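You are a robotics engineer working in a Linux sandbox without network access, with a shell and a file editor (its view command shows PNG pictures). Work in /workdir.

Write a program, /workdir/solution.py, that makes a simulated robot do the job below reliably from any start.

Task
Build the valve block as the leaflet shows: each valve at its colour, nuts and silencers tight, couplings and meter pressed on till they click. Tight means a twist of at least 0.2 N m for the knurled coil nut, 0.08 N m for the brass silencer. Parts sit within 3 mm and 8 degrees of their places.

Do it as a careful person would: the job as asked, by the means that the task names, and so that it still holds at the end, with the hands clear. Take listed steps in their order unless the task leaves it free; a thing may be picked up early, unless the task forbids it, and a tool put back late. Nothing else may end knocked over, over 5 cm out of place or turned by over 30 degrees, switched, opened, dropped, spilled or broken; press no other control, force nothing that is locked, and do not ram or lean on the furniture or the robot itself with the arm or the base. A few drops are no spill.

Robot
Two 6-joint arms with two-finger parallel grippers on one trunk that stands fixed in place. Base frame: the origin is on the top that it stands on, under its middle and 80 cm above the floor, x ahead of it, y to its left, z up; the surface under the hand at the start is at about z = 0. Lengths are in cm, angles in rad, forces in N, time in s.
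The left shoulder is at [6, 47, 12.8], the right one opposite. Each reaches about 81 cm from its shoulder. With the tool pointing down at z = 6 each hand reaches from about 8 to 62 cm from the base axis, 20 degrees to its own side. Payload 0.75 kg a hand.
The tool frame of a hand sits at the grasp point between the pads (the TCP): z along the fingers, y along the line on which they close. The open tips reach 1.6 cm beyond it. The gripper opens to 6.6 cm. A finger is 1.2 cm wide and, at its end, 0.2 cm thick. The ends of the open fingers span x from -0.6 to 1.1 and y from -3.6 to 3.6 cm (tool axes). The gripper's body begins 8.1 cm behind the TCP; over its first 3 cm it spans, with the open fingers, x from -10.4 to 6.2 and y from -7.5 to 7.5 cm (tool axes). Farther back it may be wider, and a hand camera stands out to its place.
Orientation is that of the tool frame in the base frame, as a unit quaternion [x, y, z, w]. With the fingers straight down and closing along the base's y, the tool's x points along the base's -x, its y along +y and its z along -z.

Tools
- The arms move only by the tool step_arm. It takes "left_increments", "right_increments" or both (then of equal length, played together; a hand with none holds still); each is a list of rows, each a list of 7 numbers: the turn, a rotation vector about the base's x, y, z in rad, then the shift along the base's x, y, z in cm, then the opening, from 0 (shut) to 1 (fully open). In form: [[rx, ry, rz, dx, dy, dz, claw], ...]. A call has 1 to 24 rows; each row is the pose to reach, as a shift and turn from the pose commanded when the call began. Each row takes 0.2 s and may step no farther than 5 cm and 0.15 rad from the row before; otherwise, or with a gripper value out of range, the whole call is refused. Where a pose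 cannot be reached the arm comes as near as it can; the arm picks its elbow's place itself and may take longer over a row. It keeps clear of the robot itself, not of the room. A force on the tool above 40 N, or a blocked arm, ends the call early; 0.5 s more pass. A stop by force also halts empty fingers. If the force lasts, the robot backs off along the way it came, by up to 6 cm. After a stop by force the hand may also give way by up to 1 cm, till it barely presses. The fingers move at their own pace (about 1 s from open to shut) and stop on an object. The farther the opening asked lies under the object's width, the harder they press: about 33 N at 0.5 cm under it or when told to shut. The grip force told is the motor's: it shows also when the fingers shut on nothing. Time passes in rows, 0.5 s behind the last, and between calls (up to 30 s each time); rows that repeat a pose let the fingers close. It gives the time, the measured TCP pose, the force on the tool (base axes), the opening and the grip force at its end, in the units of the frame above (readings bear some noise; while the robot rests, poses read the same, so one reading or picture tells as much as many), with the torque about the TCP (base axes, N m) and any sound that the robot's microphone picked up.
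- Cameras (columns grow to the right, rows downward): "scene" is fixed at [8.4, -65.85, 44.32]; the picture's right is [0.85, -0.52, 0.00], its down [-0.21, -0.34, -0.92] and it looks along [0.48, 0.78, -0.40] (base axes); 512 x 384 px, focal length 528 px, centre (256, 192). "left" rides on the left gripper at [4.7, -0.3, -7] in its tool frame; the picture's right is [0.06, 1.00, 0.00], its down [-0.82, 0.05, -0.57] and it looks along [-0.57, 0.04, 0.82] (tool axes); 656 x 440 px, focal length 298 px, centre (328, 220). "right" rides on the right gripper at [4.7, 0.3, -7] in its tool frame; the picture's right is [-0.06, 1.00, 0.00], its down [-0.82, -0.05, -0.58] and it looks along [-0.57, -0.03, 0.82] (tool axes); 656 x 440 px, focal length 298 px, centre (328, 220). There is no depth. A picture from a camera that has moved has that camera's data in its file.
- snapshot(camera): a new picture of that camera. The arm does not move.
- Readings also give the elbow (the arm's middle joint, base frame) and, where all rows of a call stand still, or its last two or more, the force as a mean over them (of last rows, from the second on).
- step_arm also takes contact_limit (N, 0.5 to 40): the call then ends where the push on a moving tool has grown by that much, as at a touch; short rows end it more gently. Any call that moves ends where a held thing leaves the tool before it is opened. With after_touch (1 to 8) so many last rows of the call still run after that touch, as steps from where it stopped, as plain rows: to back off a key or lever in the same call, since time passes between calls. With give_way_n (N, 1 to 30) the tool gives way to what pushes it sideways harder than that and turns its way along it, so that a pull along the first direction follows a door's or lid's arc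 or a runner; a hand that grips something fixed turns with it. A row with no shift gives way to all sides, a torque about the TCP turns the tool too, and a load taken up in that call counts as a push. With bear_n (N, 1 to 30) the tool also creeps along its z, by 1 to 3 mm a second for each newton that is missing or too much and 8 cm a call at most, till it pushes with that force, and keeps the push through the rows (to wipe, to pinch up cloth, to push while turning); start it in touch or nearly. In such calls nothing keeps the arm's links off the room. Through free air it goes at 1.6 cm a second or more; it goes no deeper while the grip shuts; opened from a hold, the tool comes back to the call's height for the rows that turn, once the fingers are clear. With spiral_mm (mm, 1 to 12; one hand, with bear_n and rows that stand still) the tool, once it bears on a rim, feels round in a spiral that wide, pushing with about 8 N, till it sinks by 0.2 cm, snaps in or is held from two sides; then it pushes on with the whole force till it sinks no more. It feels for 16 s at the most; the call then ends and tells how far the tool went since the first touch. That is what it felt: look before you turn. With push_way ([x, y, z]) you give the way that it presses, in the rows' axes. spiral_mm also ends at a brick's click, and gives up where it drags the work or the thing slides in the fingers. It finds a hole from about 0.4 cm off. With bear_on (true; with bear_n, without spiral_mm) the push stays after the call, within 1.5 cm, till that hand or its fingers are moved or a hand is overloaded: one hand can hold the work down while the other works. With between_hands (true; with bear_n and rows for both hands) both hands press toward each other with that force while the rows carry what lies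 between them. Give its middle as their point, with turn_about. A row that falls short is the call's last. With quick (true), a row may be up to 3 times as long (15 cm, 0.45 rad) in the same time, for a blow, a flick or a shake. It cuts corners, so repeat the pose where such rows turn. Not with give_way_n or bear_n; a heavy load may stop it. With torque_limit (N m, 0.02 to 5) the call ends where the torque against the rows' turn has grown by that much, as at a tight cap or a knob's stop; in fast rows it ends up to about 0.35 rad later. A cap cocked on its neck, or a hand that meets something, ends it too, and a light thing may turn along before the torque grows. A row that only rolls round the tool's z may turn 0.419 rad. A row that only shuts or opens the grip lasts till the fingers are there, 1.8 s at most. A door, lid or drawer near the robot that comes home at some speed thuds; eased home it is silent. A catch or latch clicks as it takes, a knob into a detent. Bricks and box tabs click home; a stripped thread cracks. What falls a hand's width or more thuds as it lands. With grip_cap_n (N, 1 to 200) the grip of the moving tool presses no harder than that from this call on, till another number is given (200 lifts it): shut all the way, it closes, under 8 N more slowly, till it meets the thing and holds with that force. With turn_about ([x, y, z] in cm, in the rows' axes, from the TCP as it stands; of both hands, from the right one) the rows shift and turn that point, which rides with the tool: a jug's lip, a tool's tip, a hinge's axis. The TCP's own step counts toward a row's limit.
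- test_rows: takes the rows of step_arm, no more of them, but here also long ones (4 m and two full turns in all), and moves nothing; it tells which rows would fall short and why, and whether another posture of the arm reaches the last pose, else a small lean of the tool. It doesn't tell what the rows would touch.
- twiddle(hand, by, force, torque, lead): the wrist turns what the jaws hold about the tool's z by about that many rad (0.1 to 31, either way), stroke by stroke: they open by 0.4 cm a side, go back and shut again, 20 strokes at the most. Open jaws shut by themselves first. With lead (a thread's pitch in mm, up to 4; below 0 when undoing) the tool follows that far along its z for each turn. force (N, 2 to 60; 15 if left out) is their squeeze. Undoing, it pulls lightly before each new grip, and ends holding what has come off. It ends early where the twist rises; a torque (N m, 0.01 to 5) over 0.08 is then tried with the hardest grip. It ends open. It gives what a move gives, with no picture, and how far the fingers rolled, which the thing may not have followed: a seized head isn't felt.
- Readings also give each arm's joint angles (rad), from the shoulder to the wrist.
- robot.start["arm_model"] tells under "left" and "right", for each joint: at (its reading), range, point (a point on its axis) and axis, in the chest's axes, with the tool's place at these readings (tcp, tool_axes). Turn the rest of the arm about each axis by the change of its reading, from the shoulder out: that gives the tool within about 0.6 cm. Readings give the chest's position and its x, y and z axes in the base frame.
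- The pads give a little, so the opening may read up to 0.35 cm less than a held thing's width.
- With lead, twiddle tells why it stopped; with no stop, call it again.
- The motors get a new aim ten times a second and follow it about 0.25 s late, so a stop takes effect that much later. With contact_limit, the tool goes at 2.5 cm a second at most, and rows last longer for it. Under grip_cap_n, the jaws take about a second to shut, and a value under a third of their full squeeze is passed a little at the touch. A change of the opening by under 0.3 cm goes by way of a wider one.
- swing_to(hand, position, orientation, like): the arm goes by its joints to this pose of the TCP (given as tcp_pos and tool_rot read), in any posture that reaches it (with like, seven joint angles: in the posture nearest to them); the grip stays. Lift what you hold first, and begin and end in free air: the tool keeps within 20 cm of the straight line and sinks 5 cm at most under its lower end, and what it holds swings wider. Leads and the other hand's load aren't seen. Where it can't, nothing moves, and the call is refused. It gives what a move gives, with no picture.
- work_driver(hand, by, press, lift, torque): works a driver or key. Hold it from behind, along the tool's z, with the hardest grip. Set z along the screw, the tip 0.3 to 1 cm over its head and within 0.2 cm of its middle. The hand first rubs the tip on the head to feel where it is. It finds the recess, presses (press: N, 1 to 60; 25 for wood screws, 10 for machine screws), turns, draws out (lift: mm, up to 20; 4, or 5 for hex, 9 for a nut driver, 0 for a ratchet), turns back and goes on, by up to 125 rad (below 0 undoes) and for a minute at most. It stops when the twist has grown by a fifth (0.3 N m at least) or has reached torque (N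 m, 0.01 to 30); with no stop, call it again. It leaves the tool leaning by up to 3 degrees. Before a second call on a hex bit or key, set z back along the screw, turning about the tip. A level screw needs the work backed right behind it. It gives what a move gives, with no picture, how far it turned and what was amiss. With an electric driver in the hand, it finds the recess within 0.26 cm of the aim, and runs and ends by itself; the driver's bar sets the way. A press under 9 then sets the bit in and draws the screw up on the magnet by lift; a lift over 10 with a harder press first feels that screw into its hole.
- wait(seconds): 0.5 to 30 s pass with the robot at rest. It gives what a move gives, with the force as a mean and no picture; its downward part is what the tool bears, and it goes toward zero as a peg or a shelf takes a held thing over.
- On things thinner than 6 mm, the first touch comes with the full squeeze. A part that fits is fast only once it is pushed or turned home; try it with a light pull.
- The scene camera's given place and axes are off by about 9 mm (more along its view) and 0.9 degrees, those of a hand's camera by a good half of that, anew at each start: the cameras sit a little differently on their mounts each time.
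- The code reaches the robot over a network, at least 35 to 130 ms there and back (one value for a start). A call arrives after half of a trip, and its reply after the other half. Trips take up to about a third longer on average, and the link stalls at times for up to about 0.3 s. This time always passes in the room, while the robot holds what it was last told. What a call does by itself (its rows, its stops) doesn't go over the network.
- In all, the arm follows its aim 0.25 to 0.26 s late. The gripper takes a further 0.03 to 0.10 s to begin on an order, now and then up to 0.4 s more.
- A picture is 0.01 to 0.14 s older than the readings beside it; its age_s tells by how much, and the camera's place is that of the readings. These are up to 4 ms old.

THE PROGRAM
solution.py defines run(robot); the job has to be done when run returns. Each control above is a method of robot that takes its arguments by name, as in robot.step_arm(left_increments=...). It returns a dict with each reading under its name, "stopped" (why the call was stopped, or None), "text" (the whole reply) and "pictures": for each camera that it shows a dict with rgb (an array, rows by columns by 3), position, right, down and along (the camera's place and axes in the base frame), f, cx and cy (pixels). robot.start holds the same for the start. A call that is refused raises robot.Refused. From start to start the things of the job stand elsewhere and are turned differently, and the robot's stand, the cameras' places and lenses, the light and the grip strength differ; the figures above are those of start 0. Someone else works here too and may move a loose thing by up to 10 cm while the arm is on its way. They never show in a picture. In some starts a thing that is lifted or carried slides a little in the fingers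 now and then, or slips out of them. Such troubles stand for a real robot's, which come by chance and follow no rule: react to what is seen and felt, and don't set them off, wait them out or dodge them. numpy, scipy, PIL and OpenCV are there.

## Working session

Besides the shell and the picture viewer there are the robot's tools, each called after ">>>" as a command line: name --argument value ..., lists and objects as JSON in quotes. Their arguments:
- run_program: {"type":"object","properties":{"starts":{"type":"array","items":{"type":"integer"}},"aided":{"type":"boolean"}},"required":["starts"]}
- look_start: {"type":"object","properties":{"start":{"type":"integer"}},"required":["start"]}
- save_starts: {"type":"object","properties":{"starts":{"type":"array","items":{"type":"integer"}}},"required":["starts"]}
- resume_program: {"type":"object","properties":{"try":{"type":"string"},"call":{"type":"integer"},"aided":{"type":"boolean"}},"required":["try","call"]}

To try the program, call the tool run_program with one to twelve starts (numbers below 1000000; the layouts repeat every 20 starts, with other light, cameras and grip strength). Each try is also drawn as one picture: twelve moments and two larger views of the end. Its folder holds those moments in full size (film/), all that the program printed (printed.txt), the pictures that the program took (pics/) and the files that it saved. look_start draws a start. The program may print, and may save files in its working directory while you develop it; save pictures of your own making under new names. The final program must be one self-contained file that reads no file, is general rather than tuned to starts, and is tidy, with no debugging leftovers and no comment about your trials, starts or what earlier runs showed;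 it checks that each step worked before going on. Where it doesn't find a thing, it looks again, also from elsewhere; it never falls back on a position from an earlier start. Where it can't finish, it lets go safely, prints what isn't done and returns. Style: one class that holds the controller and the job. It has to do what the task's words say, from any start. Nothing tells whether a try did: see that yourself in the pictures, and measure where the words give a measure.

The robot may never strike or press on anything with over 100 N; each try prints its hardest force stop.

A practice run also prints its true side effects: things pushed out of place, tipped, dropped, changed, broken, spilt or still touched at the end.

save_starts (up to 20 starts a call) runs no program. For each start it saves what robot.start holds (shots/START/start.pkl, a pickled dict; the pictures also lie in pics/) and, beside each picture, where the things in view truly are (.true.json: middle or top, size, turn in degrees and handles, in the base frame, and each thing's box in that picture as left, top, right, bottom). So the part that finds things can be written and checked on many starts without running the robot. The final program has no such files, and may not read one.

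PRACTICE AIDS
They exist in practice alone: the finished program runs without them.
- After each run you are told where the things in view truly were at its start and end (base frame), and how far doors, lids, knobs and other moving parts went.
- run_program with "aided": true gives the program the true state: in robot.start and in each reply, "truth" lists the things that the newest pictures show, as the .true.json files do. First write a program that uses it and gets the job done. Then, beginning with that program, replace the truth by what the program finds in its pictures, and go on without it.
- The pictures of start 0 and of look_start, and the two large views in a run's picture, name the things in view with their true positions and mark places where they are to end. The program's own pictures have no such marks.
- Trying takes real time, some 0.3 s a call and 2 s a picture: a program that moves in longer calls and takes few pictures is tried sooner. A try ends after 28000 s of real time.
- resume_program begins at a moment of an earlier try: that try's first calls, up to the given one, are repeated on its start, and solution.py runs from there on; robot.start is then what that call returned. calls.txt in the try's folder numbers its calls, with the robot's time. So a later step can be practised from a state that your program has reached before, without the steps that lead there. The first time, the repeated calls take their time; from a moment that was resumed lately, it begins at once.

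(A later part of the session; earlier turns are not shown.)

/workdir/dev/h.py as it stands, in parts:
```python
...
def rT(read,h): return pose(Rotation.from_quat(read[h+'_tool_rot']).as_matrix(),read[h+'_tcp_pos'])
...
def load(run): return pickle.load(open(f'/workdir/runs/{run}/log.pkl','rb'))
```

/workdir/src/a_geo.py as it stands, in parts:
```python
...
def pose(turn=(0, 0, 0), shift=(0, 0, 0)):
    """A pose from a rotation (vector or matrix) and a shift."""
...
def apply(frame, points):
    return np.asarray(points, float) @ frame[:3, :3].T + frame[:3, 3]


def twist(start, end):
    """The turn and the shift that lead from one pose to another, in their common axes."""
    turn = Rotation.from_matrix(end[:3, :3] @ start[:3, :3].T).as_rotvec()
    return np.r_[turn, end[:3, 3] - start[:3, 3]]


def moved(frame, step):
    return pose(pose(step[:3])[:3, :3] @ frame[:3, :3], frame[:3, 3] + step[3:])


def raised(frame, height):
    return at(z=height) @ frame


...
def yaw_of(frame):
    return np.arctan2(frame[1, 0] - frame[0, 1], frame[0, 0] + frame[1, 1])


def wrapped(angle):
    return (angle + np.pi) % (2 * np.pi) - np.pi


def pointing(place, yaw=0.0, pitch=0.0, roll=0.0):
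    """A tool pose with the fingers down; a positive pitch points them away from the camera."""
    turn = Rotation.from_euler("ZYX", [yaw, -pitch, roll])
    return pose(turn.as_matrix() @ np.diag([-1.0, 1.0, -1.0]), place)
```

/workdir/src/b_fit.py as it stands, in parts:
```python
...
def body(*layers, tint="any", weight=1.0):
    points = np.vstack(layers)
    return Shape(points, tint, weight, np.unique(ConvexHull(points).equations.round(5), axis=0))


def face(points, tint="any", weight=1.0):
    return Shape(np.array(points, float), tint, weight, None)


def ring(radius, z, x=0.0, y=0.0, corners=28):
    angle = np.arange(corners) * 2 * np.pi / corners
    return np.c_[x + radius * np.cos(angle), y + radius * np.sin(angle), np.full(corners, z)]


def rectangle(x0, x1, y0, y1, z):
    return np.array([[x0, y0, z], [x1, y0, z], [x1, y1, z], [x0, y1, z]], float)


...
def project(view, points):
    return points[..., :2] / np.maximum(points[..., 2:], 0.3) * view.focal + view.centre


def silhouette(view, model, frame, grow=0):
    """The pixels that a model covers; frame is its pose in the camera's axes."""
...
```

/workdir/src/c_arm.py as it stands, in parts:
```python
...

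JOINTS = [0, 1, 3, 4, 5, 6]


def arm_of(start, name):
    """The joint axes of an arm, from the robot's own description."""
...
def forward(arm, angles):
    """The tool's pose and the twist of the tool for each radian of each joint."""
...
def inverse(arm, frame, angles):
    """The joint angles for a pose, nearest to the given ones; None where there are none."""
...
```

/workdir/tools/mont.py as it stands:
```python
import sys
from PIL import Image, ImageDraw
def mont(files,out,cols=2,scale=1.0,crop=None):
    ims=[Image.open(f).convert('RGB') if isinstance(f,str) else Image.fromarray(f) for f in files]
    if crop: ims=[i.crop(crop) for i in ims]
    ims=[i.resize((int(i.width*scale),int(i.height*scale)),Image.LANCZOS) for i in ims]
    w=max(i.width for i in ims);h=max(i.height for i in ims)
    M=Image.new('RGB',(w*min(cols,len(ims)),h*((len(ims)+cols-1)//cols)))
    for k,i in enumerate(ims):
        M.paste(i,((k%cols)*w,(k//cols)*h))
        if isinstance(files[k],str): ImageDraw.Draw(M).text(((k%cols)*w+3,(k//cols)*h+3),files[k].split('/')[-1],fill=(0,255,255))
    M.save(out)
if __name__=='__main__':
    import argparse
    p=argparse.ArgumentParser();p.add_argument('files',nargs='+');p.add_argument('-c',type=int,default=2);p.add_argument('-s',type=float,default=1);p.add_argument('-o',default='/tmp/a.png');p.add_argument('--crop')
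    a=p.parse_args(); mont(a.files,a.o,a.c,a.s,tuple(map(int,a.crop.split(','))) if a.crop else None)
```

View /tmp/a.png

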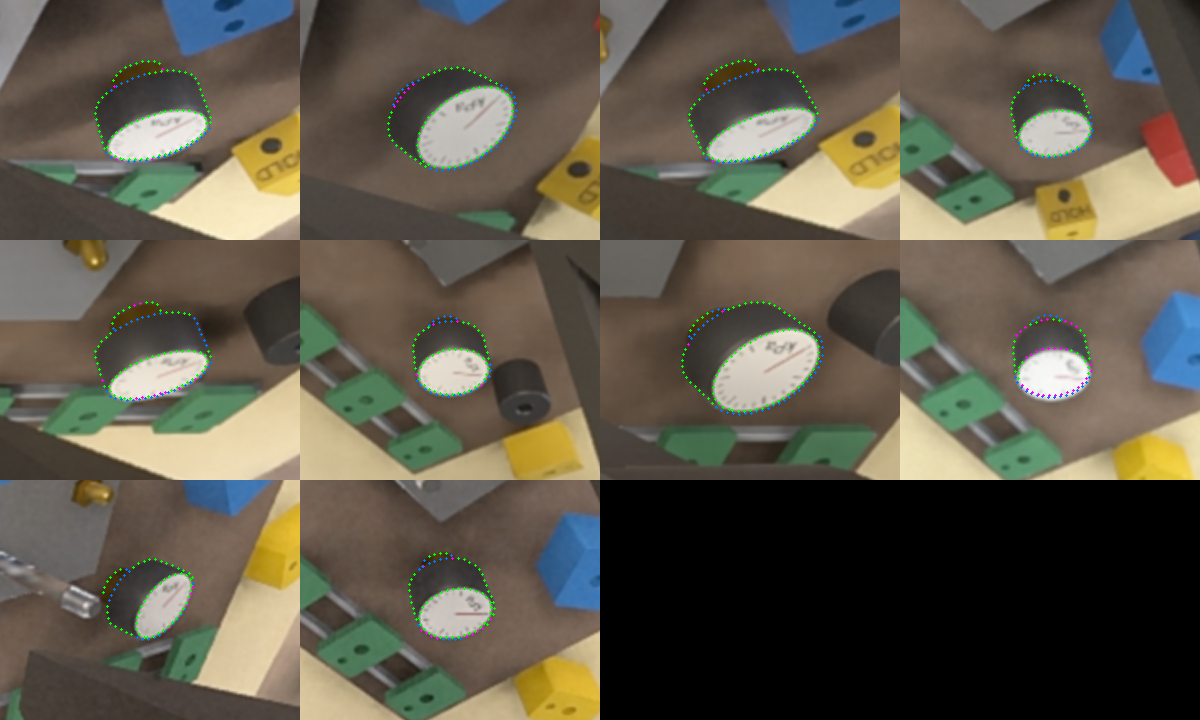

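```bash
cd /workdir; cat > src/d_models.py <<'E'


# ---------------------------------------------------------------- the things of the job

TIP = np.array([0.39, 0.0, 1.55])   # middle of the finger tips, in tool axes
FULL_OPENING = 6.6


def fingers(width):
    """The two fingers in tool axes."""
    wedge = [[0.89, -0.01, 1.53], [-0.1, -0.01, 1.53], [0.89, 0.16, 1.53], [-0.1, 0.16, 1.53],
             [-2.53, 0.68, -5.07], [2.57, 0.68, -5.07], [2.18, 3.17, -5.07], [-0.73, 3.17, -5.07]]
    knuckle = [ring(0.8, y, 2.27, -4.97, 12)[:, [0, 2, 1]] for y in (0.4, 2.9)]
    root = [[x, y, z] for x, z in ((2.6, -5), (-2.4, -4.6), (2.6, -6), (-2.4, -7)) for y in (0.6, 3.6)]
    return [body((np.array(points) + [0, width / 2, 0]) * [1, side, 1], tint="dark", weight=weight)
            for side in (-1, 1) for points, weight in ((wedge, 1), (np.vstack(knuckle), 0), (root, 0))]


def cylinder(radius, z0, z1, x=0.0, y=0.0, corners=28, **looks):
    return body(ring(radius, z0, x, y, corners), ring(radius, z1, x, y, corners), **looks)


def bore(radius, height, x=0.0, tint="dark"):
    """Both mouths of a hole that runs through a part."""
    return [face(ring(radius, height, x), tint), face(ring(radius, 0, x)[::-1], tint)]


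def plate(height, tint):
    """The shape that gaskets and valves share; x points to the dowel hole."""
    corners = [(1.7, 1.25), (-1.7, 1.25), (-1.7, -1.25), (1.7, -1.25)]
    rim = np.vstack([ring(0.35, 0, x, y, 16)[np.arange(4 * k, 4 * k + 5) % 16] for k, (x, y) in enumerate(corners)])
    return [body(rim, rim + UP * height, tint=tint), *bore(0.425, height), *bore(0.27, height, 1.36)]


def valve(tint):
    button = body(*(ring(0.4, x, 0.9)[:, ::-1] for x in (-2.05, -2.3)), tint="dark", weight=0.3)
    return plate(2.6, tint) + [button]


COLOUR_PLACES = {"red": -6.0, "yellow": 0.0, "blue": 6.0}
STUD_TOP, NIPPLE_TOP, PORT_TOP = 7.02, 1.42, 0.81
COUPLING_X, METER_PLACE, SILENCER_PLACES = -4.6, (-1.5, 11.8), [(-4.1, -11.8), (1.1, -11.8)]
MARK_X, FLOOR = -2.8, -2.2


def manifold():
    """The base of the valve block. Its frame, on the top face at the middle stud, is the job's frame."""
    top = rectangle(-5.98, 2.98, -13.94, 13.94, 0)
    model = [body(top, top - UP * 2.12, weight=0.05), face(top, weight=0.2)]
    for tint, y in COLOUR_PLACES.items():
        model += [face(rectangle(MARK_X - 0.25, MARK_X + 0.25, y - 1.5, y + 1.5, 0.01), tint),
                  face(rectangle(-1.93, -0.39, y - 2.1, y + 2.1, -6.01)[:, ::-1], tint),
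                  body(ring(0.39, 0, 0, y), ring(0.39, STUD_TOP - 0.1, 0, y), ring(0.29, STUD_TOP, 0, y), weight=0.5),
                  cylinder(0.24, 0, 1.16, 1.4, y, weight=0.5)]
    for x, y in [(COUPLING_X, y) for y in COLOUR_PLACES.values()] + [METER_PLACE]:
        model += [cylinder(0.69, 0, 0.3, x, y, 6, tint="brass"),
                  body(ring(0.32, 0.3, x, y), ring(0.32, 1.21, x, y), ring(0.21, NIPPLE_TOP, x, y), tint="brass")]
    return model + [cylinder(0.385, 0, PORT_TOP, x, y, tint="brass") for x, y in SILENCER_PLACES]


MODELS = {
    "gasket": plate(0.6, "green"),
    **{tint + " valve": valve(tint) for tint in COLOUR_PLACES},
    "coil": [cylinder(1.49, 0.03, 2.57, tint="dark"), face(ring(1.47, 2.58), weight=0.3),
             face(ring(1.47, 0.02)[::-1], weight=0.3), *bore(0.425, 2.58)],
    "nut": [cylinder(1.29, 0.55, 1.45, weight=0.5), cylinder(0.78, 0, 0.55, weight=0.5), face(ring(1.27, 1.47)),
            face(ring(1.27, 0.55)[::-1], weight=0.3), face(ring(0.76, 0)[::-1], weight=0.5), *bore(0.4, 1.47)],
    "coupling": [cylinder(0.79, 1.5, 2.57, tint="blue"), cylinder(0.75, 0, 1.5, weight=0.2), *bore(0.29, 2.58)],
    "silencer": [body(ring(0.84, 0.85), ring(0.6, 2.93), tint="brass"), cylinder(0.87, 0, 0.85, tint="brass", weight=0.4),
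                 face(ring(0.53, 2.95), weight=0.3)],
    "meter": [cylinder(1.98, 1.4, 3.28, tint="dark"), cylinder(0.95, 0, 1.4, tint="brass", weight=0.5),
              face(ring(1.83, 3.29), "light", 2)],
}
E
cat > src/e_find.py <<'E'


# ---------------------------------------------------------------- finding things

def colour_map(image, tint):
    """How surely each pixel has a colour, from 0 to 1."""
    red, green, blue = np.moveaxis(image / (image.sum(2, keepdims=True) + 30), 2, 0)
    excess = {"red": (red - green - 0.15) / 0.1, "yellow": (np.minimum(red, green) - blue - 0.14) / 0.1,
              "blue": (blue - red - 0.1) / 0.1, "green": (green - red - 0.08) / 0.08}
    return excess[tint].clip(0, 1)


def find_manifold(view, camera, model):
    """Fits the manifold wherever a red, a yellow and a blue patch lie in a row, as its marks do."""
    patches = {}
    for tint in COLOUR_PLACES:
        pixels = (colour_map(view.image, tint) > 0.4) & ~view.hidden
        _, _, sizes, middles = cv2.connectedComponentsWithStats(pixels.astype(np.uint8))
        patches[tint] = middles[(sizes[:, 4] > 20) & (sizes[:, 4] < 2500)]
    guesses = []
    for ends in ((red, blue) for red in patches["red"] for blue in patches["blue"]):
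        rays = np.c_[(ends - view.centre) / view.focal, np.ones(2)] @ camera[:3, :3].T
        rays /= -rays[:, 2:]
        row = rays[1] - rays[0]
        middle = camera[:3, 3] + rays.mean(0) * (COLOUR_PLACES["blue"] - COLOUR_PLACES["red"]) / norm(row)
        gaps = norm(patches["yellow"] - project(view, apply(inv(camera), middle)), axis=1)
        if -2 < middle[2] < 10 and np.any(gaps < 0.12 * norm(ends[1] - ends[0])):
            marks = at(*middle, np.arctan2(row[1], row[0]) - np.pi / 2)
            guesses += [marks @ pose((0, lean, 0)) @ offset
                        for offset in (at(-MARK_X), at(6, 0, 1.1)) for lean in (0, -4 * DEG, 4 * DEG)]
    for guess in guesses:
        found = fit([(view, inv(camera), view.hidden)], model, guess, [0.1] * 3 + [3] * 3, (14, 8, 4, 2))
        if found.score > 0.75 and found.count > 200:
            return found.pose
    return None
E
cat > src/f_job.py <<'E'


# ---------------------------------------------------------------- the controller and the job

PLAY = np.array([0.3, 1.2, 0.8, 0.6, 0.6, 0.45]) * DEG   # command that a joint's friction takes up when it turns back


class ValveBlockJob:
    """Calibrates both arms on the manifold, then fetches, fits and checks one part after the other."""

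    def __init__(self, robot):
        self.robot = robot
        self.reply = robot.start
        self.base = np.eye(4)   # the robot's base in the manifold's frame
        self.scene = manifold()
        self.hands = [self.new_hand("left", 1), self.new_hand("right", -1)]

    def new_hand(self, name, side):
        start = self.robot.start
        arm = arm_of(start, name)
        tool = self.read_pose(name)
        angles = inverse(arm, tool, arm.home)
        mount = inv(tool) @ self.camera_pose(start["pictures"][name])
        return SimpleNamespace(name=name, side=side, arm=arm, angles=angles, aim=angles, slack=np.zeros(6),
                               opening=1.0, mount=mount, camera=mount, errors=np.zeros(12), sightings=[])

    # ------------------------------------------------------------ readings

    def read_pose(self, name):
        return pose(Rotation.from_quat(self.reply[name + "_tool_rot"]).as_matrix(), self.reply[name + "_tcp_pos"])

    @staticmethod
    def camera_pose(picture):
        axes = np.transpose([picture["right"], picture["down"], picture["along"]])
        return pose(Rotation.from_matrix(axes).as_matrix(), picture["position"])

    def width(self, hand):
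        return self.reply[hand.name + "_grip_width"]

    def note_pose(self, hand, tool):
        angles = inverse(hand.arm, tool, hand.angles)
        if angles is None:
            angles = np.array(self.reply[hand.name + "_joint angles"])[JOINTS]
        hand.slack = hand.slack - (angles - hand.angles)
        hand.angles = angles

    def tool(self, hand, angles=None):
        """Where the hand truly is, in the manifold's frame."""
        angles = hand.angles if angles is None else angles
        return self.base @ forward(hand.arm, angles + hand.errors[:6])[0] @ pose(hand.errors[6:9], hand.errors[9:])

    def angles_for(self, hand, tool):
        """The readings at which the hand has this pose, or None if it can't take it."""
        tool = inv(self.base) @ tool @ inv(pose(hand.errors[6:9], hand.errors[9:]))
        shoulder = hand.arm.points[1]
        wrist = apply(tool, [0, 0, -20]) - shoulder
        if norm(wrist) > REACH:
            return None
        waist = np.arctan2(wrist[1], wrist[0])
        now = forward(hand.arm, hand.arm.home)[0]
        waist0 = np.arctan2(*(apply(now, [0, 0, -20]) - shoulder)[1::-1])
        seed = hand.arm.home.copy()
        seed[0] += (waist - waist0) * hand.arm.axes[0, 2]
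        seed[5] += twist(forward(hand.arm, seed)[0], tool)[:3] @ forward(hand.arm, seed)[1][:3, 5]
        angles = inverse(hand.arm, tool, seed)
        if angles is None:
            return None
        angles = wrapped(angles - hand.errors[:6])
        inside = (angles > hand.arm.limits[:, 0] + 0.06) & (angles < hand.arm.limits[:, 1] - 0.06)
        return angles if inside.all() else None

    # ------------------------------------------------------------ moving

    def call(self, hand, control, **arguments):
        self.reply = getattr(self.robot, control)(**arguments)
        self.note_pose(hand, self.read_pose(hand.name))
        return self.reply

    def play(self, hand, aims, **options):
        """Commands these joint angles row by row; tells whether all rows ran."""
        for first in range(0, len(aims), 24):
            part = aims[first:first + 24]
            start = forward(hand.arm, hand.aim)[0]
            rows = [[*twist(start, forward(hand.arm, aim)[0]).tolist(), hand.opening] for aim in part]
            hand.slack = hand.slack + part[-1] - hand.aim
            hand.aim = part[-1]
            self.call(hand, "step_arm", **{hand.name + "_increments": rows}, **options)
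            hand.slack = hand.slack.clip(-PLAY / 2, PLAY / 2)
            if self.reply["stopped"] or "out of reach" in self.reply["text"]:
                hand.aim, hand.slack = hand.angles, np.zeros(6)
                return False
        return True

    def rows_to(self, hand, start, end, pace):
        """Eases from one set of joint angles to another, by at most pace cm a row."""
        span = twist(forward(hand.arm, start)[0], forward(hand.arm, end)[0])
        turn = max(norm(span[:3]), np.abs(end - start).max())
        count = int(np.ceil(max(norm(span[3:]) / pace, turn / min(0.125, 0.05 * pace), 1)))
        while True:
            shares = np.cumsum(np.minimum(np.minimum(np.arange(1, count + 3), np.arange(count + 2, 0, -1)), 3))
            aims = [start + (end - start) * share / shares[-1] for share in shares]
            frames = [forward(hand.arm, aim)[0] for aim in [start] + aims]
            steps = np.array([twist(a, b) for a, b in zip(frames, frames[1:])])
            if norm(steps[:, :3], axis=1).max() < 0.145 and norm(steps[:, 3:], axis=1).max() < 4.8:
                return aims
            count += 1

    def aim_for(self, hand, goal, last_step):
        """The command that brings the joints to rest at the goal, given the way they come."""
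        push = np.where(np.abs(last_step) > 0.04 * DEG, np.sign(last_step) * 0.4 * PLAY - hand.slack, 0)
        return hand.aim + goal - hand.angles + push

    def move(self, hand, *goals, pace=4.0, **options):
        """Moves through poses, given as joint readings."""
        way = [hand.angles, *goals]
        aims, start = [], hand.aim
        for before, goal in zip(way, way[1:]):
            end = self.aim_for(hand, goal, goal - before)
            aims += self.rows_to(hand, start, end, pace)
            start = end
        return self.play(hand, aims, **options)

    # ------------------------------------------------------------ seeing

    def look(self, hand):
        """A picture of the hand's camera, taken at rest."""
        for _ in range(4):
            before = forward(hand.arm, hand.angles)[0]
            picture = self.robot.snapshot(camera=hand.name)["pictures"][hand.name]
            tool = self.camera_pose(picture) @ inv(hand.mount)
            self.note_pose(hand, tool)
            if norm(tool[:3, 3] - before[:3, 3]) < 0.13:
                break
        view = SimpleNamespace(image=cv2.GaussianBlur(picture["rgb"].astype(np.float32), (0, 0), 0.7),
                               focal=picture["f"], centre=np.array([picture["cx"], picture["cy"]]) - 0.5,
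                               hand=hand, angles=hand.angles, width=self.width(hand))
        self.frame_view(view)
        return view

    def frame_view(self, view):
        view.tool = self.tool(view.hand, view.angles)
        view.camera = view.tool @ view.hand.camera
        view.hidden = silhouette(view, fingers(view.width), inv(view.hand.camera), 4)

    def calibrate_camera(self, hand, views):
        """Finds the camera's true place on the hand from the fingers, which alone stay sharp in a mean of views."""
        mean = SimpleNamespace(**{**vars(views[0]), "image": np.mean([view.image for view in views], 0)})
        fits = [fit([(mean, inv(hand.mount), None)], fingers(mean.width), np.eye(4), [0.5 * DEG] * 3 + [0.4] * 3,
                    (30, 15, 8, 4, 2), at(x, 0, z)) for x in (-0.6, 0, 0.6) for z in (-0.8, 0, 0.8)]
        best = max(fits, key=lambda found: found.score)
        hand.camera = inv(best.pose) @ hand.mount
        return best.score > 0.8

    def calibrate_arms(self):
        """Fits the base's place and each arm's errors to all sightings of the manifold."""
        spread = np.r_[0.15 * DEG, 0.15 * DEG, 1, 30, 30, 30, np.tile([2 * DEG] * 6 + [0.3 * DEG] * 3 + [0.06] * 3, 2)]
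        noise = np.array([0.25 * DEG] * 3 + [0.08] * 3)
        for tolerance in (100, 30, 8, 4, 4):
            level = np.r_[np.cross(UP, self.base[:3, 2])[:2], np.zeros(4)]
            information = np.diag(spread ** -2.0)
            pull = -information @ np.r_[level, self.hands[0].errors, self.hands[1].errors]
            for index, hand in enumerate(self.hands):
                for angles, seen in hand.sightings:
                    tool = self.tool(hand, angles)
                    slope = np.zeros((6, 30))
                    slope[:, :6] = np.eye(6)
                    slope[3:, :3] = np.cross(np.eye(3), tool[:3, 3]).T
                    joints = np.kron(np.eye(2), self.base[:3, :3]) @ forward(hand.arm, angles + hand.errors[:6])[1]
                    slope[:, 6 + 12 * index:18 + 12 * index] = np.c_[joints, np.kron(np.eye(2), tool[:3, :3])]
                    slope, miss = slope / noise[:, None], twist(tool, seen) / noise
                    trust = 1 / (1 + (norm(miss) / tolerance) ** 2)
                    information += trust * slope.T @ slope
                    pull += trust * slope.T @ miss
            change = np.linalg.solve(information, pull)
            self.base = pose(change[:3], change[3:6]) @ self.base
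            for hand, errors in zip(self.hands, change[6:].reshape(2, 12)):
                hand.errors = hand.errors + errors

    def sight_manifold(self, view, search=False):
        """Corrects a view's pose by the manifold in it; tells whether that could be seen."""
        block = None
        if view.hand.sightings:
            found = fit([(view, inv(view.camera), view.hidden)], self.scene, np.eye(4), [1 * DEG] * 3 + [0.5] * 3,
                        (12, 6, 3, 2))
            if found.score > 0.7 and found.count > 120:
                block = found.pose
        if block is None and search:
            block = find_manifold(view, inv(self.base) @ view.camera, self.scene)
            if block is not None:
                if not any(hand.sightings for hand in self.hands):
                    self.base = inv(at(*block[:3, 3], yaw_of(block)))
                    self.frame_view(view)
                block = self.base @ block
        if block is None:
            return False
        view.tool, view.camera = inv(block) @ view.tool, inv(block) @ view.camera
        return True
E
sed -i 's/^PLAY = /REACH = 59.3   # from the shoulder to the wrist, with the elbow still a little bent\nPLAY = /' src/f_job.py
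python - <<'E'
import sys; sys.path.insert(0,'/workdir/dev')
from h import *
D=load('007_start100')
for h in('left','right'):
    a=arm_of(D['start'],h); print(a.home,a.limits.T,a.axes,a.points,sep='\n'); print(apply(a.tool,[0,0,-20]), twist(a.tool,rT(D['start'],h)))
p=D['log'][0]['pic']; print(p['right'],p['position'])
E
```

```text
[0.88 0.13 1.37 0.   1.66 0.87]
[[-3.05 -1.82  0.03 -3.05 -1.83 -3.05]
 [ 3.05  1.22  3.11  3.05  2.2   3.05]]
[[ 0.    0.   -1.  ]
 [ 0.77  0.64  0.  ]
 [ 0.77  0.64  0.  ]
 [-0.64  0.77 -0.07]
 [ 0.77  0.64 -0.  ]
 [ 0.01 -0.01  1.  ]]
[[ 5.99 47.    8.  ]
 [ 5.99 47.   12.8 ]
 [12.18 39.54 41.81]
 [24.9  24.18 43.27]
 [31.27 16.5  44.  ]
 [31.18 16.6  33.53]]
[31.26 16.5  44.03] [-0.   -0.    0.    0.01 -0.01  0.  ]
[0.94 0.48 0.85 0.   1.83 0.93]
[[-3.05 -1.82  0.03 -3.05 -1.83 -3.05]
 [ 3.05  1.22  3.11  3.05  2.2   3.05]]
[[ 0.    0.    1.  ]
 [-0.81  0.59  0.  ]
 [-0.81  0.59  0.  ]
 [ 0.57  0.78  0.24]
 [-0.81  0.59  0.  ]
 [-0.01 -0.01 -1.  ]]
[[  5.97 -47.     8.  ]
 [  5.97 -47.    12.8 ]
 [ 17.27 -31.57  36.67]
 [ 28.75 -15.91  41.46]
 [ 34.49  -8.08  43.86]
 [ 34.38  -8.21  33.39]]
[34.48 -8.08 43.89] [ 0.    0.    0.    0.02  0.01 -0.01]
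[-0.06  1.   -0.01] [12.15 29.79 30.5 ]
```

```bash
cd /workdir; python - <<'E'
s=open('src/f_job.py').read()
a=s.index('        tool = inv(self.base) @ tool @ inv(pose(hand.errors[6:9]'); b=s.index('    # ------------------------------------------------------------ moving')
s=s[:a]+'''        angles = posture(hand.arm, inv(self.base) @ tool @ inv(pose(hand.errors[6:9], hand.errors[9:])))
        if angles is None:
            return None
        angles = wrapped(angles - hand.errors[:6])
        return angles if np.all(np.abs(angles - hand.arm.limits.mean(1)) < np.ptp(hand.arm.limits, 1) / 2 - 0.06) else None

'''+s[b:]
s=s.replace("REACH = 59.3   # from the shoulder to the wrist, with the elbow still a little bent\n","")
open('src/f_job.py','w').write(s)
s=open('src/c_arm.py').read()
s=s.replace("JOINTS = [0, 1, 3, 4, 5, 6]\n","JOINTS = [0, 1, 3, 4, 5, 6]\nWRIST = np.array([0.0, 0.0, -20.0])   # in tool axes\nREACH = 59.3   # from the shoulder to the wrist, with the elbow still a little bent\n")
s+='''

def wrist_offset(arm, tool):
    return apply(tool, WRIST) - arm.points[1]


def posture(arm, tool):
    """The joint angles for a pose with the elbow up; None where it is out of reach."""
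    wrist, home = wrist_offset(arm, tool), wrist_offset(arm, arm.tool)
    if norm(wrist) > REACH:
        return None
    seed = arm.home.copy()
    seed[0] += np.arctan2(np.cross(home, wrist)[2], home[:2] @ wrist[:2]) * arm.axes[0, 2]
    turned, jacobian = forward(arm, seed)
    seed[5] += twist(turned, tool)[:3] @ jacobian[:3, 5]
    return inverse(arm, tool, seed)
'''
open('src/c_arm.py','w').write(s)
E
cat > dev/x.py <<'E'
from h import *
import functools
class X(ValveBlockJob):
    def __init__(s,robot):
        super().__init__(robot); s.log=[]; s.tag=''
    def look(s,hand):
        v=super().look(hand); s.log.append(v); v.tag=s.tag; return v
    def save(s):
        L=[]
        for v in s.log:
            d=dict(vars(v)); d['image']=v.image.round().clip(0,255).astype(np.uint8); d['hand']=v.hand.name; d['eye']=v.hand.camera; d.pop('hidden'); L.append(d)
        pickle.dump(dict(start=s.robot.start,views=L),open('log.pkl','wb'))
    def goto(s,hand,T,**k): return s.move(hand,s.angles_for(hand,T),**k)
    def park(s,hand): s.goto(hand,s.base@pointing([22,38*hand.side,25]))
    def setup(s,hands):
        for h in s.hands: s.park(h)
        for h in hands:
            V=[]
            for x,y,p in((29,30,0),(41,30,12),(38,13,15),(29,10,0)):
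                s.goto(h,s.base@pointing([x,y*h.side,23],0,p*DEG)); V.append(s.look(h))
            print('camera',s.calibrate_camera(h,V),twist(h.mount,h.camera))
            for v in V[::-1]:
                s.frame_view(v)
                if s.sight_manifold(v,True): h.sightings.append((v.angles,v.tool)); s.calibrate_arms()
            for yaw,pi,ro,dist in((0,0,0,24),(0,28,0,23),(0,10,-25,26),(-55,0,0,23),(-100,28,0,28)):
                T=pointing([0,0,0],yaw*h.side*DEG,pi*DEG,ro*h.side*DEG); T[:3,3]=np.array([-2,0,0])-T[:3,:3]@(np.array([-.2,0,.98])*dist+[4.7,0,-7]); T[2,3]=max(T[2,3],13.5)
                while s.angles_for(h,T) is None: w=s.base[:3,:3]@wrist_offset(h.arm,inv(s.base)@T); T[:2,3]-=w[:2]/norm(w[:2])
                s.goto(h,T); v=s.look(h); t=v.tool; ok=s.sight_manifold(v,True); d=twist(t,v.tool); print(ok,d[:3]/DEG,d[3:])
                if ok: h.sightings.append((v.angles,v.tool)); s.calibrate_arms()
            print(inv(s.base)[:3,3],yaw_of(s.base)/DEG,h.errors[:6]/DEG)
            s.park(h)
    def seen(s,h):
        v=s.look(h); ok=s.sight_manifold(v); assert ok; return v
    def extra(s): return [l for l in s.reply['text'].split('\n') if not l.startswith(('left_','right_','chest','t:'))]
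E
cat > solution.py <<'E'
import sys; sys.path.insert(0,'/workdir/dev')
from x import *
def run(robot):
    s=X(robot); h=s.hands[0]; s.setup([h])
    T=pointing([0,3,10.5]); s.goto(h,raised(T,3)); s.goto(h,T,pace=2)
    for j in range(6):
        v0=s.seen(h); a0=h.aim.copy(); q0=h.angles.copy(); row=[];rr=[]
        J=forward(h.arm,q0)[1]; big=(.12,.3,.25,.2,.2,.25)[j]
        for d in [1]*7+[-1]*9:
            aim=h.aim.copy(); aim[j]+=d*big*DEG; s.play(h,[aim]); v=s.seen(h)
            tw=twist(v0.tool,v.tool); dq=np.linalg.solve(J,np.r_[s.base[:3,:3].T@tw[:3],s.base[:3,:3].T@tw[3:]])
            row.append(tw[3:]@J[3:,j]/(J[3:,j]@J[3:,j])/DEG if j<5 else dq[j]/DEG); rr.append((h.angles-q0)[j]/DEG)
        print('joint',j,'step',big,'t',s.reply['t'],'\n  seen',np.array(row),'\n  read',np.array(rr),'others',(h.angles-q0)/DEG)
    s.save()
E
```

```text
(no output)
```

>>> run_program --starts '[0,103]'

```text
start 0: the program ran to its end; ended at 136 s after 221 calls; force stops 0; side effects: none; picture: runs/008_start0/film.png
truly, at the start (base frame, cm): valve gasket middle [47.1, 31.0, 3.3], turned -90.0 degrees; blue valve middle [33.6, 24.0, 3.6], turned -90.0 degrees; solenoid coil middle [25.2, 15.6, 3.6], turned -3.0 degrees; valve gasket middle [47.1, 24.5, 3.3], turned -90.0 degrees; yellow valve middle [46.2, 37.9, 2.7], turned 2.0 degrees; solenoid coil middle [55.5, 23.5, 2.7], turned 85.0 degrees; valve gasket middle [47.1, 18.0, 3.3], turned -90.0 degrees; red valve middle [31.2, 30.1, 3.6], turned -118.0 degrees; solenoid coil middle [56.4, 3.7, 2.7], turned 174.0 degrees; knurled coil nut middle [55.1, -3.0, 2.1], turned 32.0 degrees; outlet coupling middle [42.3, -1.2, 3.6], turned 26.0 degrees; knurled coil nut middle [52.2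, -16.5, 2.1], turned -11.0 degrees; outlet coupling middle [43.3, -13.8, 3.6], turned -4.0 degrees; knurled coil nut middle [52.6, -21.2, 2.1], turned -89.0 degrees; outlet coupling middle [40.0, -22.1, 3.6], turned -90.0 degrees; brass silencer middle [33.5, -17.8, 3.8], turned 98.0 degrees
truly, at the end (base frame, cm): valve gasket middle [47.1, 31.0, 3.3], turned -90.0 degrees; blue valve middle [33.6, 24.0, 3.6], turned -90.0 degrees; solenoid coil middle [25.2, 15.6, 3.6], turned -3.0 degrees; valve gasket middle [47.1, 24.5, 3.3], turned -90.0 degrees; yellow valve middle [46.2, 37.9, 2.7], turned 2.0 degrees; valve gasket middle [47.1, 18.0, 3.3], turned -90.0 degrees; red valve middle [31.1, 30.1, 3.6], turned -118.0 degrees; solenoid coil middle [56.4, 3.7, 2.7], turned 174.0 degrees; knurled coil nut middle [55.1, -3.0, 2.1], turned 32.0 degrees; knurled coil nut middle [52.2, -16.5, 2.1], turned -11.0 degrees; outlet coupling middle [43.3, -13.8, 3.6], turned -4.0 degrees; knurled coil nut middle [52.6, -21.2, 2.1], turned -89.0 degrees; outlet coupling middle [40.0, -22.1, 3.6], turned -90.0 degrees; brass silencer middle [33.5, -17.8, 3.8], turned 98.0 degrees; brass silencer middle [36.7, -22.8, 3.8], turned -32.0 degrees; pressure meter middle [40.5, 23.5, 3.9], turned -90.0 degrees
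camera True [ 0.    0.01  0.01  0.14  0.64 -0.09]
True [0.05 0.8  0.04] [ 0.29 -0.    0.05]
True [-0.13 -0.36  0.22] [ 0.05 -0.04  0.06]
True [ 0.01  0.35 -0.12] [ 0.07 -0.06  0.04]
True [0.06 0.78 0.01] [0.21 0.   0.01]
True [0.08 0.04 0.03] [0.09 0.03 0.05]
[34.7   4.65  4.54] 0.6639609693215714 [ 0.02 -0.22  0.01  1.36 -0.03  1.57]
joint 0 step 0.12 t 51.2 
  seen [-0.02  0.04  0.04  0.26  0.35  0.47  0.65  0.66  0.66  0.58  0.53  0.33  0.23  0.13  0.02 -0.08] 
  read [ 0.    0.    0.    0.27  0.35  0.45  0.63  0.63  0.63  0.53  0.53  0.27  0.21  0.11 -0.03 -0.13] others [-0.13  0.17  0.88  0.13 -0.73 -0.21]
joint 1 step 0.3 t 68.0 
  seen [0.09 0.11 0.34 0.66 0.86 1.63 1.63 1.63 1.64 1.46 1.38 1.36 1.32 1.15 0.9  0.42] 
  read [0.14 0.16 0.15 0.5  0.7  1.58 1.56 1.56 1.57 1.52 1.57 1.61 1.59 1.38 1.13 0.42] others [-0.14  0.42 -0.03  0.1   0.2  -0.14]
joint 2 step 0.25 t 84.7 
  seen [ 0.25  0.28  0.3   0.67  0.82  1.33  1.39  1.32  1.17  0.76  0.35  0.14 -0.11 -0.49 -0.6  -0.98] 
  read [ 0.59  0.58  0.57  0.97  1.09  1.78  1.8   1.53  1.43  1.12  0.62  0.48  0.29 -0.13 -0.22 -0.62] others [-0.16 -0.41 -0.62  0.01  0.18 -0.16]
joint 3 step 0.2 t 101.9 
  seen [ 0.15  0.39  0.54  0.73  0.96  1.18  1.39  1.42  1.43  1.43  0.89  0.87  0.87  0.4   0.42 -0.22] 
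  read [ 0.01  0.24  0.31  0.53  0.75  0.97  1.2   1.2   1.21  1.21  0.64  0.64  0.64  0.21  0.2  -0.43] others [ 0.12 -0.16 -0.06 -0.43  0.1   0.44]
joint 4 step 0.2 t 118.8 
  seen [-0.02  0.07  0.08  0.47  0.68  0.83  1.28  1.34  1.17  1.07  0.5   0.49  0.48 -0.19 -0.17 -0.21] 
  read [-0.04  0.04  0.05  0.19  0.31  0.56  0.88  0.97  1.11  1.1   0.58  0.57  0.56 -0.4  -0.43 -0.42] others [-0.06 -0.13  0.22  0.1  -0.42 -0.05]
joint 5 step 0.25 t 135.6 
  seen [ 0.01  0.37  0.38  0.75  0.79  1.15  1.57  1.54  1.28  1.08  0.95  0.72  0.56  0.62 -0.16 -0.13] 
  read [-0.    0.37  0.39  0.77  0.77  1.22  1.6   1.61  1.35  1.13  0.95  0.72  0.59  0.61 -0.14 -0.15] others [ 0.03 -0.01 -0.12 -0.05 -0.11 -0.15]

start 103: the program ran to its end; ended at 133 s after 221 calls; force stops 0; side effects: none; picture: runs/008_start103/film.png
truly, at the start (base frame, cm): valve gasket middle [47.1, 36.0, 3.3], turned -90.0 degrees; blue valve middle [33.6, 29.0, 3.6], turned -90.0 degrees; solenoid coil middle [53.5, -3.8, 2.7], turned 1.0 degrees; valve gasket middle [47.1, 29.5, 3.3], turned -90.0 degrees; yellow valve middle [41.5, 44.5, 2.7], turned -162.0 degrees; solenoid coil middle [53.3, 7.0, 2.7], turned -33.0 degrees; valve gasket middle [47.1, 23.0, 3.3], turned -90.0 degrees; red valve middle [34.0, 37.2, 3.6], turned -44.0 degrees; solenoid coil middle [53.2, 22.1, 2.7], turned -99.0 degrees; knurled coil nut middle [44.3, -2.8, 3.0], turned 16.0 degrees; outlet coupling middle [38.4, -7.2, 3.6], turned -63.0 degrees; knurled coil nut middle [43.8, -8.1, 3.0], turned -119.0 degrees; outlet coupling middle [39.1, -12.9, 3.6], turned -5.0 degrees; knurled coil nut middle [51.2, -15.3, 2.6], turned 117.0 degrees; outlet coupling middle [36.0, -16.6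, 3.6], turned 44.0 degrees; brass silencer middle [29.2, -10.6, 3.8], turned 9.0 degrees
truly, at the end (base frame, cm): valve gasket middle [47.1, 36.0, 3.3], turned -90.0 degrees; blue valve middle [33.6, 29.0, 3.6], turned -90.0 degrees; solenoid coil middle [53.5, -3.8, 2.7], turned 1.0 degrees; valve gasket middle [47.1, 29.5, 3.3], turned -90.0 degrees; yellow valve middle [41.5, 44.5, 2.7], turned -162.0 degrees; solenoid coil middle [53.3, 7.0, 2.7], turned -33.0 degrees; valve gasket middle [47.1, 23.0, 3.3], turned -90.0 degrees; red valve middle [34.0, 37.2, 3.6], turned -44.0 degrees; solenoid coil middle [53.2, 22.1, 2.7], turned -99.0 degrees; knurled coil nut middle [44.3, -2.8, 3.0], turned 16.0 degrees; outlet coupling middle [38.4, -7.2, 3.6], turned -63.0 degrees; knurled coil nut middle [43.8, -8.1, 3.0], turned -119.0 degrees; knurled coil nut middle [51.2, -15.3, 2.6], turned 117.0 degrees; outlet coupling middle [36.0, -16.6, 3.6], turned 44.0 degrees; brass silencer middle [29.2, -10.6, 3.8], turned 9.0 degrees; brass silencer middle [32.5, -15.5, 3.8], turned -90.0 degrees
camera True [ 0.   -0.   -0.01  0.27  0.43 -0.63]
True [-0.15  0.49 -0.05] [0.18 0.04 0.03]
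True [-0.18 -0.63 -0.01] [-0.05  0.03 -0.02]
True [-0.02  0.09 -0.21] [-0.   -0.07 -0.01]
True [0.06 0.45 0.01] [ 0.16 -0.09  0.02]
True [ 0.08 -0.17 -0.06] [ 0.   -0.03  0.07]
[34.88 10.35  4.46] -0.32029658700763497 [ 0.    0.29 -0.24 -1.66  1.68  0.66]
joint 0 step 0.12 t 51.1 
  seen [0.01 0.03 0.07 0.3  0.39 0.48 0.6  0.6  0.62 0.46 0.46 0.33 0.32 0.23 0.08 0.08] 
  read [-0.   -0.01  0.05  0.35  0.44  0.57  0.57  0.59  0.57  0.42  0.42  0.26  0.25  0.19  0.04  0.04] others [ 0.04  0.16  0.5   0.03 -0.4   0.06]
joint 1 step 0.3 t 67.4 
  seen [0.01 0.11 0.78 0.84 1.36 1.53 1.7  1.72 1.71 1.66 1.61 1.52 1.51 1.21 1.16 0.7 ] 
  read [0.04 0.11 0.74 0.85 1.35 1.55 1.54 1.54 1.61 1.6  1.54 1.55 1.52 1.21 1.17 0.68] others [-0.36  0.68 -0.01 -0.07  0.24 -0.24]
joint 2 step 0.25 t 84.0 
  seen [-0.13  0.04  0.07  0.34  0.6   0.82  1.34  1.33  0.97  0.72  0.65  0.54  0.16 -0.12 -0.42 -0.72] 
  read [-0.05  0.26  0.3   0.64  0.89  1.14  1.71  1.71  1.24  0.91  0.86  0.94  0.51  0.24  0.03 -0.2 ] others [ 0.04 -0.5  -0.2   0.   -0.28  0.09]
joint 3 step 0.2 t 100.5 
  seen [ 0.02  0.03  0.55  0.57  0.57  1.14  1.14  1.15  1.13  0.83  0.83  0.52  0.51  0.24 -0.05 -0.05] 
  read [ 0.05  0.05  0.61  0.61  0.62  1.13  1.13  1.14  1.14  0.9   0.88  0.61  0.6   0.27 -0.02 -0.02] others [-0.02 -0.25 -0.13 -0.02 -0.03  0.19]
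joint 4 step 0.2 t 116.7 
  seen [ 0.26  0.23  0.64  0.6   0.82  0.82  1.    1.02  1.01  1.02  1.01  0.55  0.53 -0.08 -0.11 -0.18] 
  read [0.27 0.27 0.81 0.83 1.04 1.06 1.31 1.35 1.35 1.35 1.34 0.83 0.83 0.2  0.17 0.11] others [ 0.02 -0.14 -0.18 -0.2   0.11 -0.03]
joint 5 step 0.25 t 133.3 
  seen [-0.04  0.15  0.28  0.44  0.64  0.97  1.44  1.41  1.4   1.06  1.03  0.66  0.28 -0.11 -0.1  -0.52] 
  read [-0.01  0.15  0.27  0.45  0.64  1.05  1.44  1.45  1.45  1.12  1.1   0.73  0.39 -0.01 -0.   -0.37] others [ 0.02 -0.03 -0.06 -0.02 -0.27 -0.37]
```

```bash
cd /workdir; cat >> dev/x.py <<'E'
    def settle(s,h,T,tol=(.12,.15),tries=6,verbose=True):
        goal=s.angles_for(h,T); es=[]
        for k in range(tries+1):
            e=twist(s.tool(h),T); es.append(e[3:])
            if norm(e[3:5])<tol[0] and abs(e[5])<tol[1] and norm(e[:3])<1.2*DEG or k==tries: break
            d=goal-h.angles; d=np.where(abs(d)>.1*DEG,d*.8,0)
            s.play(h,[s.aim_for(h,h.angles+d,d)])
        if verbose: print('  settle',*es)
    def part(s,v,name,guess,spread=None,reaches=(14,8,5,3,2)):
        return fit([(v,inv(v.camera),v.hidden)],MODELS[name],guess,spread or [1*DEG,1*DEG,.3,1,1,.3],reaches)
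    def grip(s,h,o,n=1,**k):
        h.opening=float(np.clip(o/6.6,0,1)); s.play(h,[h.aim]*n,**k)
    def state(s,h,tag=''):
        r=s.reply; print(tag,'t',r['t'],'F',r[h.name+'_ft_force'],'M',r[h.name+'_moment'],'w',s.width(h),r[h.name+'_gripper_force'],'lag',(h.angles-h.aim)/DEG,r['stopped'] or '',s.extra() or '')
    def pick(s,h,name,P,yaw,tip,width):
        G=lambda P:at(*P[:3,3],yaw_of(P) if 'valve' in name or name=='gasket' else 0)@pointing([0,0,tip+1.55],yaw)
        T=raised(G(P),5.5); up=T.copy(); up[2,3]=13; h.opening=min(1,(width+2)/6.6)
        while s.angles_for(h,up) is None: w=s.base[:3,:3]@wrist_offset(h.arm,inv(s.base)@up); up[:2,3]-=w[:2]/norm(w[:2])
        s.move(h,s.angles_for(h,up),s.angles_for(h,T))
        s.tag=name+' pre'; v=s.look(h); r=s.part(v,name,P); print(name,'score',round(r.score,2),twist(P,r.pose)[3:],'arrive',twist(s.tool(h),T)[3:]); P=r.pose
        s.goto(h,raised(G(P),2),pace=1.5); s.settle(h,raised(G(P),2),(.25,.5),2)
        s.goto(h,G(P),pace=1); s.settle(h,G(P),(.15,.15),4)
        s.tag=name+' at'; v=s.look(h); r=s.part(v,name,P); print(' at score',round(r.score,2),twist(P,r.pose)[3:],'in hand',(inv(v.tool)@r.pose)[:3,3]); held=inv(v.tool)@r.pose
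        s.grip(h,0); s.state(h,'shut')
        s.goto(h,raised(G(P),4),pace=1.5); s.move(h,s.angles_for(h,up)); s.state(h,'up')
        return s.inhand(h,name,held)[0]
    def inhand(s,h,name,held,v=None):
        s.tag=name+' held'; v=v or s.look(h)
        r=fit([(v,inv(h.camera),v.hidden)],MODELS[name],held,[3*DEG]*3+[.5]*3,(16,8,4,3,2)); d=twist(pose((0,np.pi,0)),r.pose)
        print(' held score',round(r.score,2),d[:3]/DEG,d[3:]); return r.pose,v
    def measure(s,h,name,held):
        s.tag=name+' fit'; v=s.look(h); held,_=s.inhand(h,name,held,v); v.hidden=v.hidden|silhouette(v,MODELS[name],inv(h.camera)@held,4); t=v.tool; ok=s.sight_manifold(v); P=v.tool@held
        print('  part at',P[:3,3],'rot',twist(np.eye(4),P)[:3]/DEG,'block',ok,'drift',twist(t,v.tool)[3:]); return held,P,twist(t,v.tool)
    def hover(s,h,name,held,seat,tol=.1,tries=5):
        T=seat@inv(held); s.goto(h,raised(T,2.5)); s.goto(h,raised(T,.4),pace=1); s.settle(h,T,(.2,.3),3)
        for k in range(tries):
            held,P,dr=s.measure(h,name,held); e=twist(P,seat)
            if norm(e[3:5])<tol: break
            s.settle(h,moved(seat@inv(held),-dr),(tol*.8,.3),3)
        return held,P
    def raw(s,h,rows,**k):
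        start=forward(h.arm,h.aim)[0]; p0=s.tool(h)
        s.call(h,'step_arm',**{h.name+'_increments':[[*map(float,r),h.opening] for r in rows]},**k); s.state(h,str(k)); print('   moved',twist(p0,s.tool(h))[3:])
    def probe(s,h):
        "finds the commanded pose by going up and down"
        pass
E
cat > solution.py <<'E'
import sys; sys.path.insert(0,'/workdir/dev')
from x import *
def run(robot):
    s=X(robot); h=s.hands[0]; s.setup([h])
    try:
      for y,sy,off in((26,6,0),(19.5,0,.25),(13,-6,0)):
        held=s.pick(h,'gasket',at(12.1,y,-1.5),0,-.25,3.2)
        held,P=s.hover(h,'gasket',held,at(off,sy,7.02+.5))
        if sy==6:
            s.raw(h,[[0,0,0,0,0,-.3*k] for k in range(1,9)],contact_limit=6)
            held,P,_=s.measure(h,'gasket',held)
        s.raw(h,[[0]*6]*2,bear_n=6,spiral_mm=5)
        held,P,_=s.measure(h,'gasket',held)
        if P[2,3]>.5:
            s.raw(h,[[0]*6]*12,bear_n=6)
            held,P,_=s.measure(h,'gasket',held)
        h.aim=h.angles
        s.grip(h,4.6,3); s.state(h,'open')
        T=s.tool(h); s.move(h,*[s.angles_for(h,raised(T,z)) for z in(4,8,12)],pace=2); s.state(h,'up'); s.tag='after'; s.look(h)
    finally: s.save()
E
```

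```text
(no output)
```

>>> run_program --starts '[0]' --aided true

```text
start 0: the program crashed; ended at 132 s after 87 calls; force stops 0; side effects: valve seal2 is still touched; picture: runs/009_start0/film.png
truly, at the start (base frame, cm): valve gasket middle [47.1, 31.0, 3.3], turned -90.0 degrees; blue valve middle [33.6, 24.0, 3.6], turned -90.0 degrees; solenoid coil middle [25.2, 15.6, 3.6], turned -3.0 degrees; valve gasket middle [47.1, 24.5, 3.3], turned -90.0 degrees; yellow valve middle [46.2, 37.9, 2.7], turned 2.0 degrees; solenoid coil middle [55.5, 23.5, 2.7], turned 85.0 degrees; valve gasket middle [47.1, 18.0, 3.3], turned -90.0 degrees; red valve middle [31.2, 30.1, 3.6], turned -118.0 degrees; solenoid coil middle [56.4, 3.7, 2.7], turned 174.0 degrees; knurled coil nut middle [55.1, -3.0, 2.1], turned 32.0 degrees; outlet coupling middle [42.3, -1.2, 3.6], turned 26.0 degrees; knurled coil nut middle [52.2, -16.5, 2.1], turned -11.0 degrees; outlet coupling middle [43.3, -13.8, 3.6], turned -4.0 degrees; knurled coil nut middle [52.6, -21.2, 2.1], turned -89.0 degrees; outlet coupling middle [40.0, -22.1, 3.6], turned -90.0 degrees; brass silencer middle [33.5, -17.8, 3.8], turned 98.0 degrees
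truly, at the end (base frame, cm): valve gasket middle [34.6, 11.3, 4.8], turned -89.0 degrees; blue valve middle [32.9, 24.3, 3.6], turned -89.0 degrees; solenoid coil middle [24.7, 15.8, 3.6], turned -2.0 degrees; valve gasket middle [34.7, 5.3, 4.8], turned -88.0 degrees; yellow valve middle [46.2, 37.9, 2.7], turned 2.0 degrees; valve gasket middle [47.4, 18.2, 16.8], turned -89.0 degrees; red valve middle [30.4, 30.3, 3.6], turned -117.0 degrees; solenoid coil middle [56.4, 3.7, 2.7], turned 174.0 degrees; knurled coil nut middle [55.1, -3.0, 2.2], turned 32.0 degrees; knurled coil nut middle [52.2, -16.5, 2.1], turned -11.0 degrees; outlet coupling middle [43.2, -13.4, 3.6], turned -4.0 degrees; knurled coil nut middle [52.6, -21.2, 2.1], turned -89.0 degrees; outlet coupling middle [40.0, -21.7, 3.6], turned -89.0 degrees; brass silencer middle [33.4, -17.5, 3.8], turned 98.0 degrees; brass silencer middle [36.7, -22.5, 3.8], turned -31.0 degrees; pressure meter middle [39.8, 23.9, 3.9], turned -89.0 degrees
 5.75] rot [-0.03 -0.42 -0.35] block True drift [ 0.08 -0.06 -0.03]
{'bear_n': 6} t 110.8 F [0.0, -1.4, 3.2] M [0.18, 0.14, -0.02] w 3.07 33.4 lag [  0.23   0.65   9.5   -0.39 -10.25   1.04]  ["left joints allow a turn about the tool's z of: [4.014, -2.094]"]
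   moved [ 0.06 -0.02 -3.09]
 held score 0.58 [ 0.76  0.63 -0.08] [-0.04 -0.01  1.34]
  part at [0.04 0.14 2.67] rot [-0.25 -1.15 -0.12] block False drift [0. 0. 0.]
open t 112.4 F [-0.5, 0.7, 3.1] M [0.18, -0.03, 0.03] w 4.58 0.0 lag [-0.12  0.14 -0.09  0.17  0.16  0.01]  ["left joints allow a turn about the tool's z of: [4.014, -2.094]"]
up t 115.7 F [-8.5, 12.2, -5.8] M [-0.23, -0.04, -0.02] w 4.58 0.0 lag [-0.03  0.1   0.44 -0.01 -0.52  0.09]  ["left joints allow a turn about the tool's z of: [3.84, -2.094]"]
gasket score 0.89 [-0.16  0.13  0.08] arrive [-0.18  0.03  0.11]
  settle [ 0.27 -0.24  0.23] [ 0.41 -0.21  0.37] [ 0.22 -0.02  0.19]
  settle [-0.21  0.16 -0.  ] [-0.03 -0.05  0.41] [-0.02 -0.06  0.41] [ 0.08 -0.15  0.41] [ 0.09 -0.16  0.39]
 at score 0.86 [-0.06  0.04  0.02] in hand [-0.02 -0.17  0.89]
shut t 128.7 F [3.8, -6.1, 0.2] M [-0.02, -0.16, 0.04] w 3.09 32.7 lag [ 0.72  1.74 -0.08  0.72 -0.1   0.23]  ["left joints allow a turn about the tool's z of: [3.665, -2.443]"]
up t 131.9 F [0.6, -1.1, -4.1] M [-0.05, -0.27, -0.08] w 3.07 33.0 lag [-0.19  1.81  0.53 -0.03 -0.36  0.22]  ["left joints allow a turn about the tool's z of: [3.665, -2.443]"]
 held score 0.61 [ 0.33  1.04 -0.88] [-0.1   0.01  1.04]
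Traceback (most recent call last):
  File "solution.py", line 8, in run
    held,P=s.hover(h,'gasket',held,at(off,sy,7.02+.5))
           ~~~~~~~^^^^^^^^^^^^^^^^^^^^^^^^^^^^^^^^^^^^
  File "/workdir/dev/x.py", line 69, in hover
    T=seat@inv(held); s.goto(h,raised(T,2.5)); s.goto(h,raised(T,.4),pace=1); s.settle(h,T,(.2,.3),3)
                      ~~~~~~^^^^^^^^^^^^^^^^^
  File "/workdir/dev/x.py", line 13, in goto
    def goto(s,hand,T,**k): return s.move(hand,s.angles_for(hand,T),**k)
                                   ~~~~~~^^^^^^^^^^^^^^^^^^^^^^^^^^^^^^^
  File "/workdir/src/f_job.py", line 106, in move
    end = self.aim_for(hand, goal, goal - before)
                                   ~~~~~^~~~~~~~
TypeError: unsupported operand type(s) for -: 'NoneType' and 'float'
```

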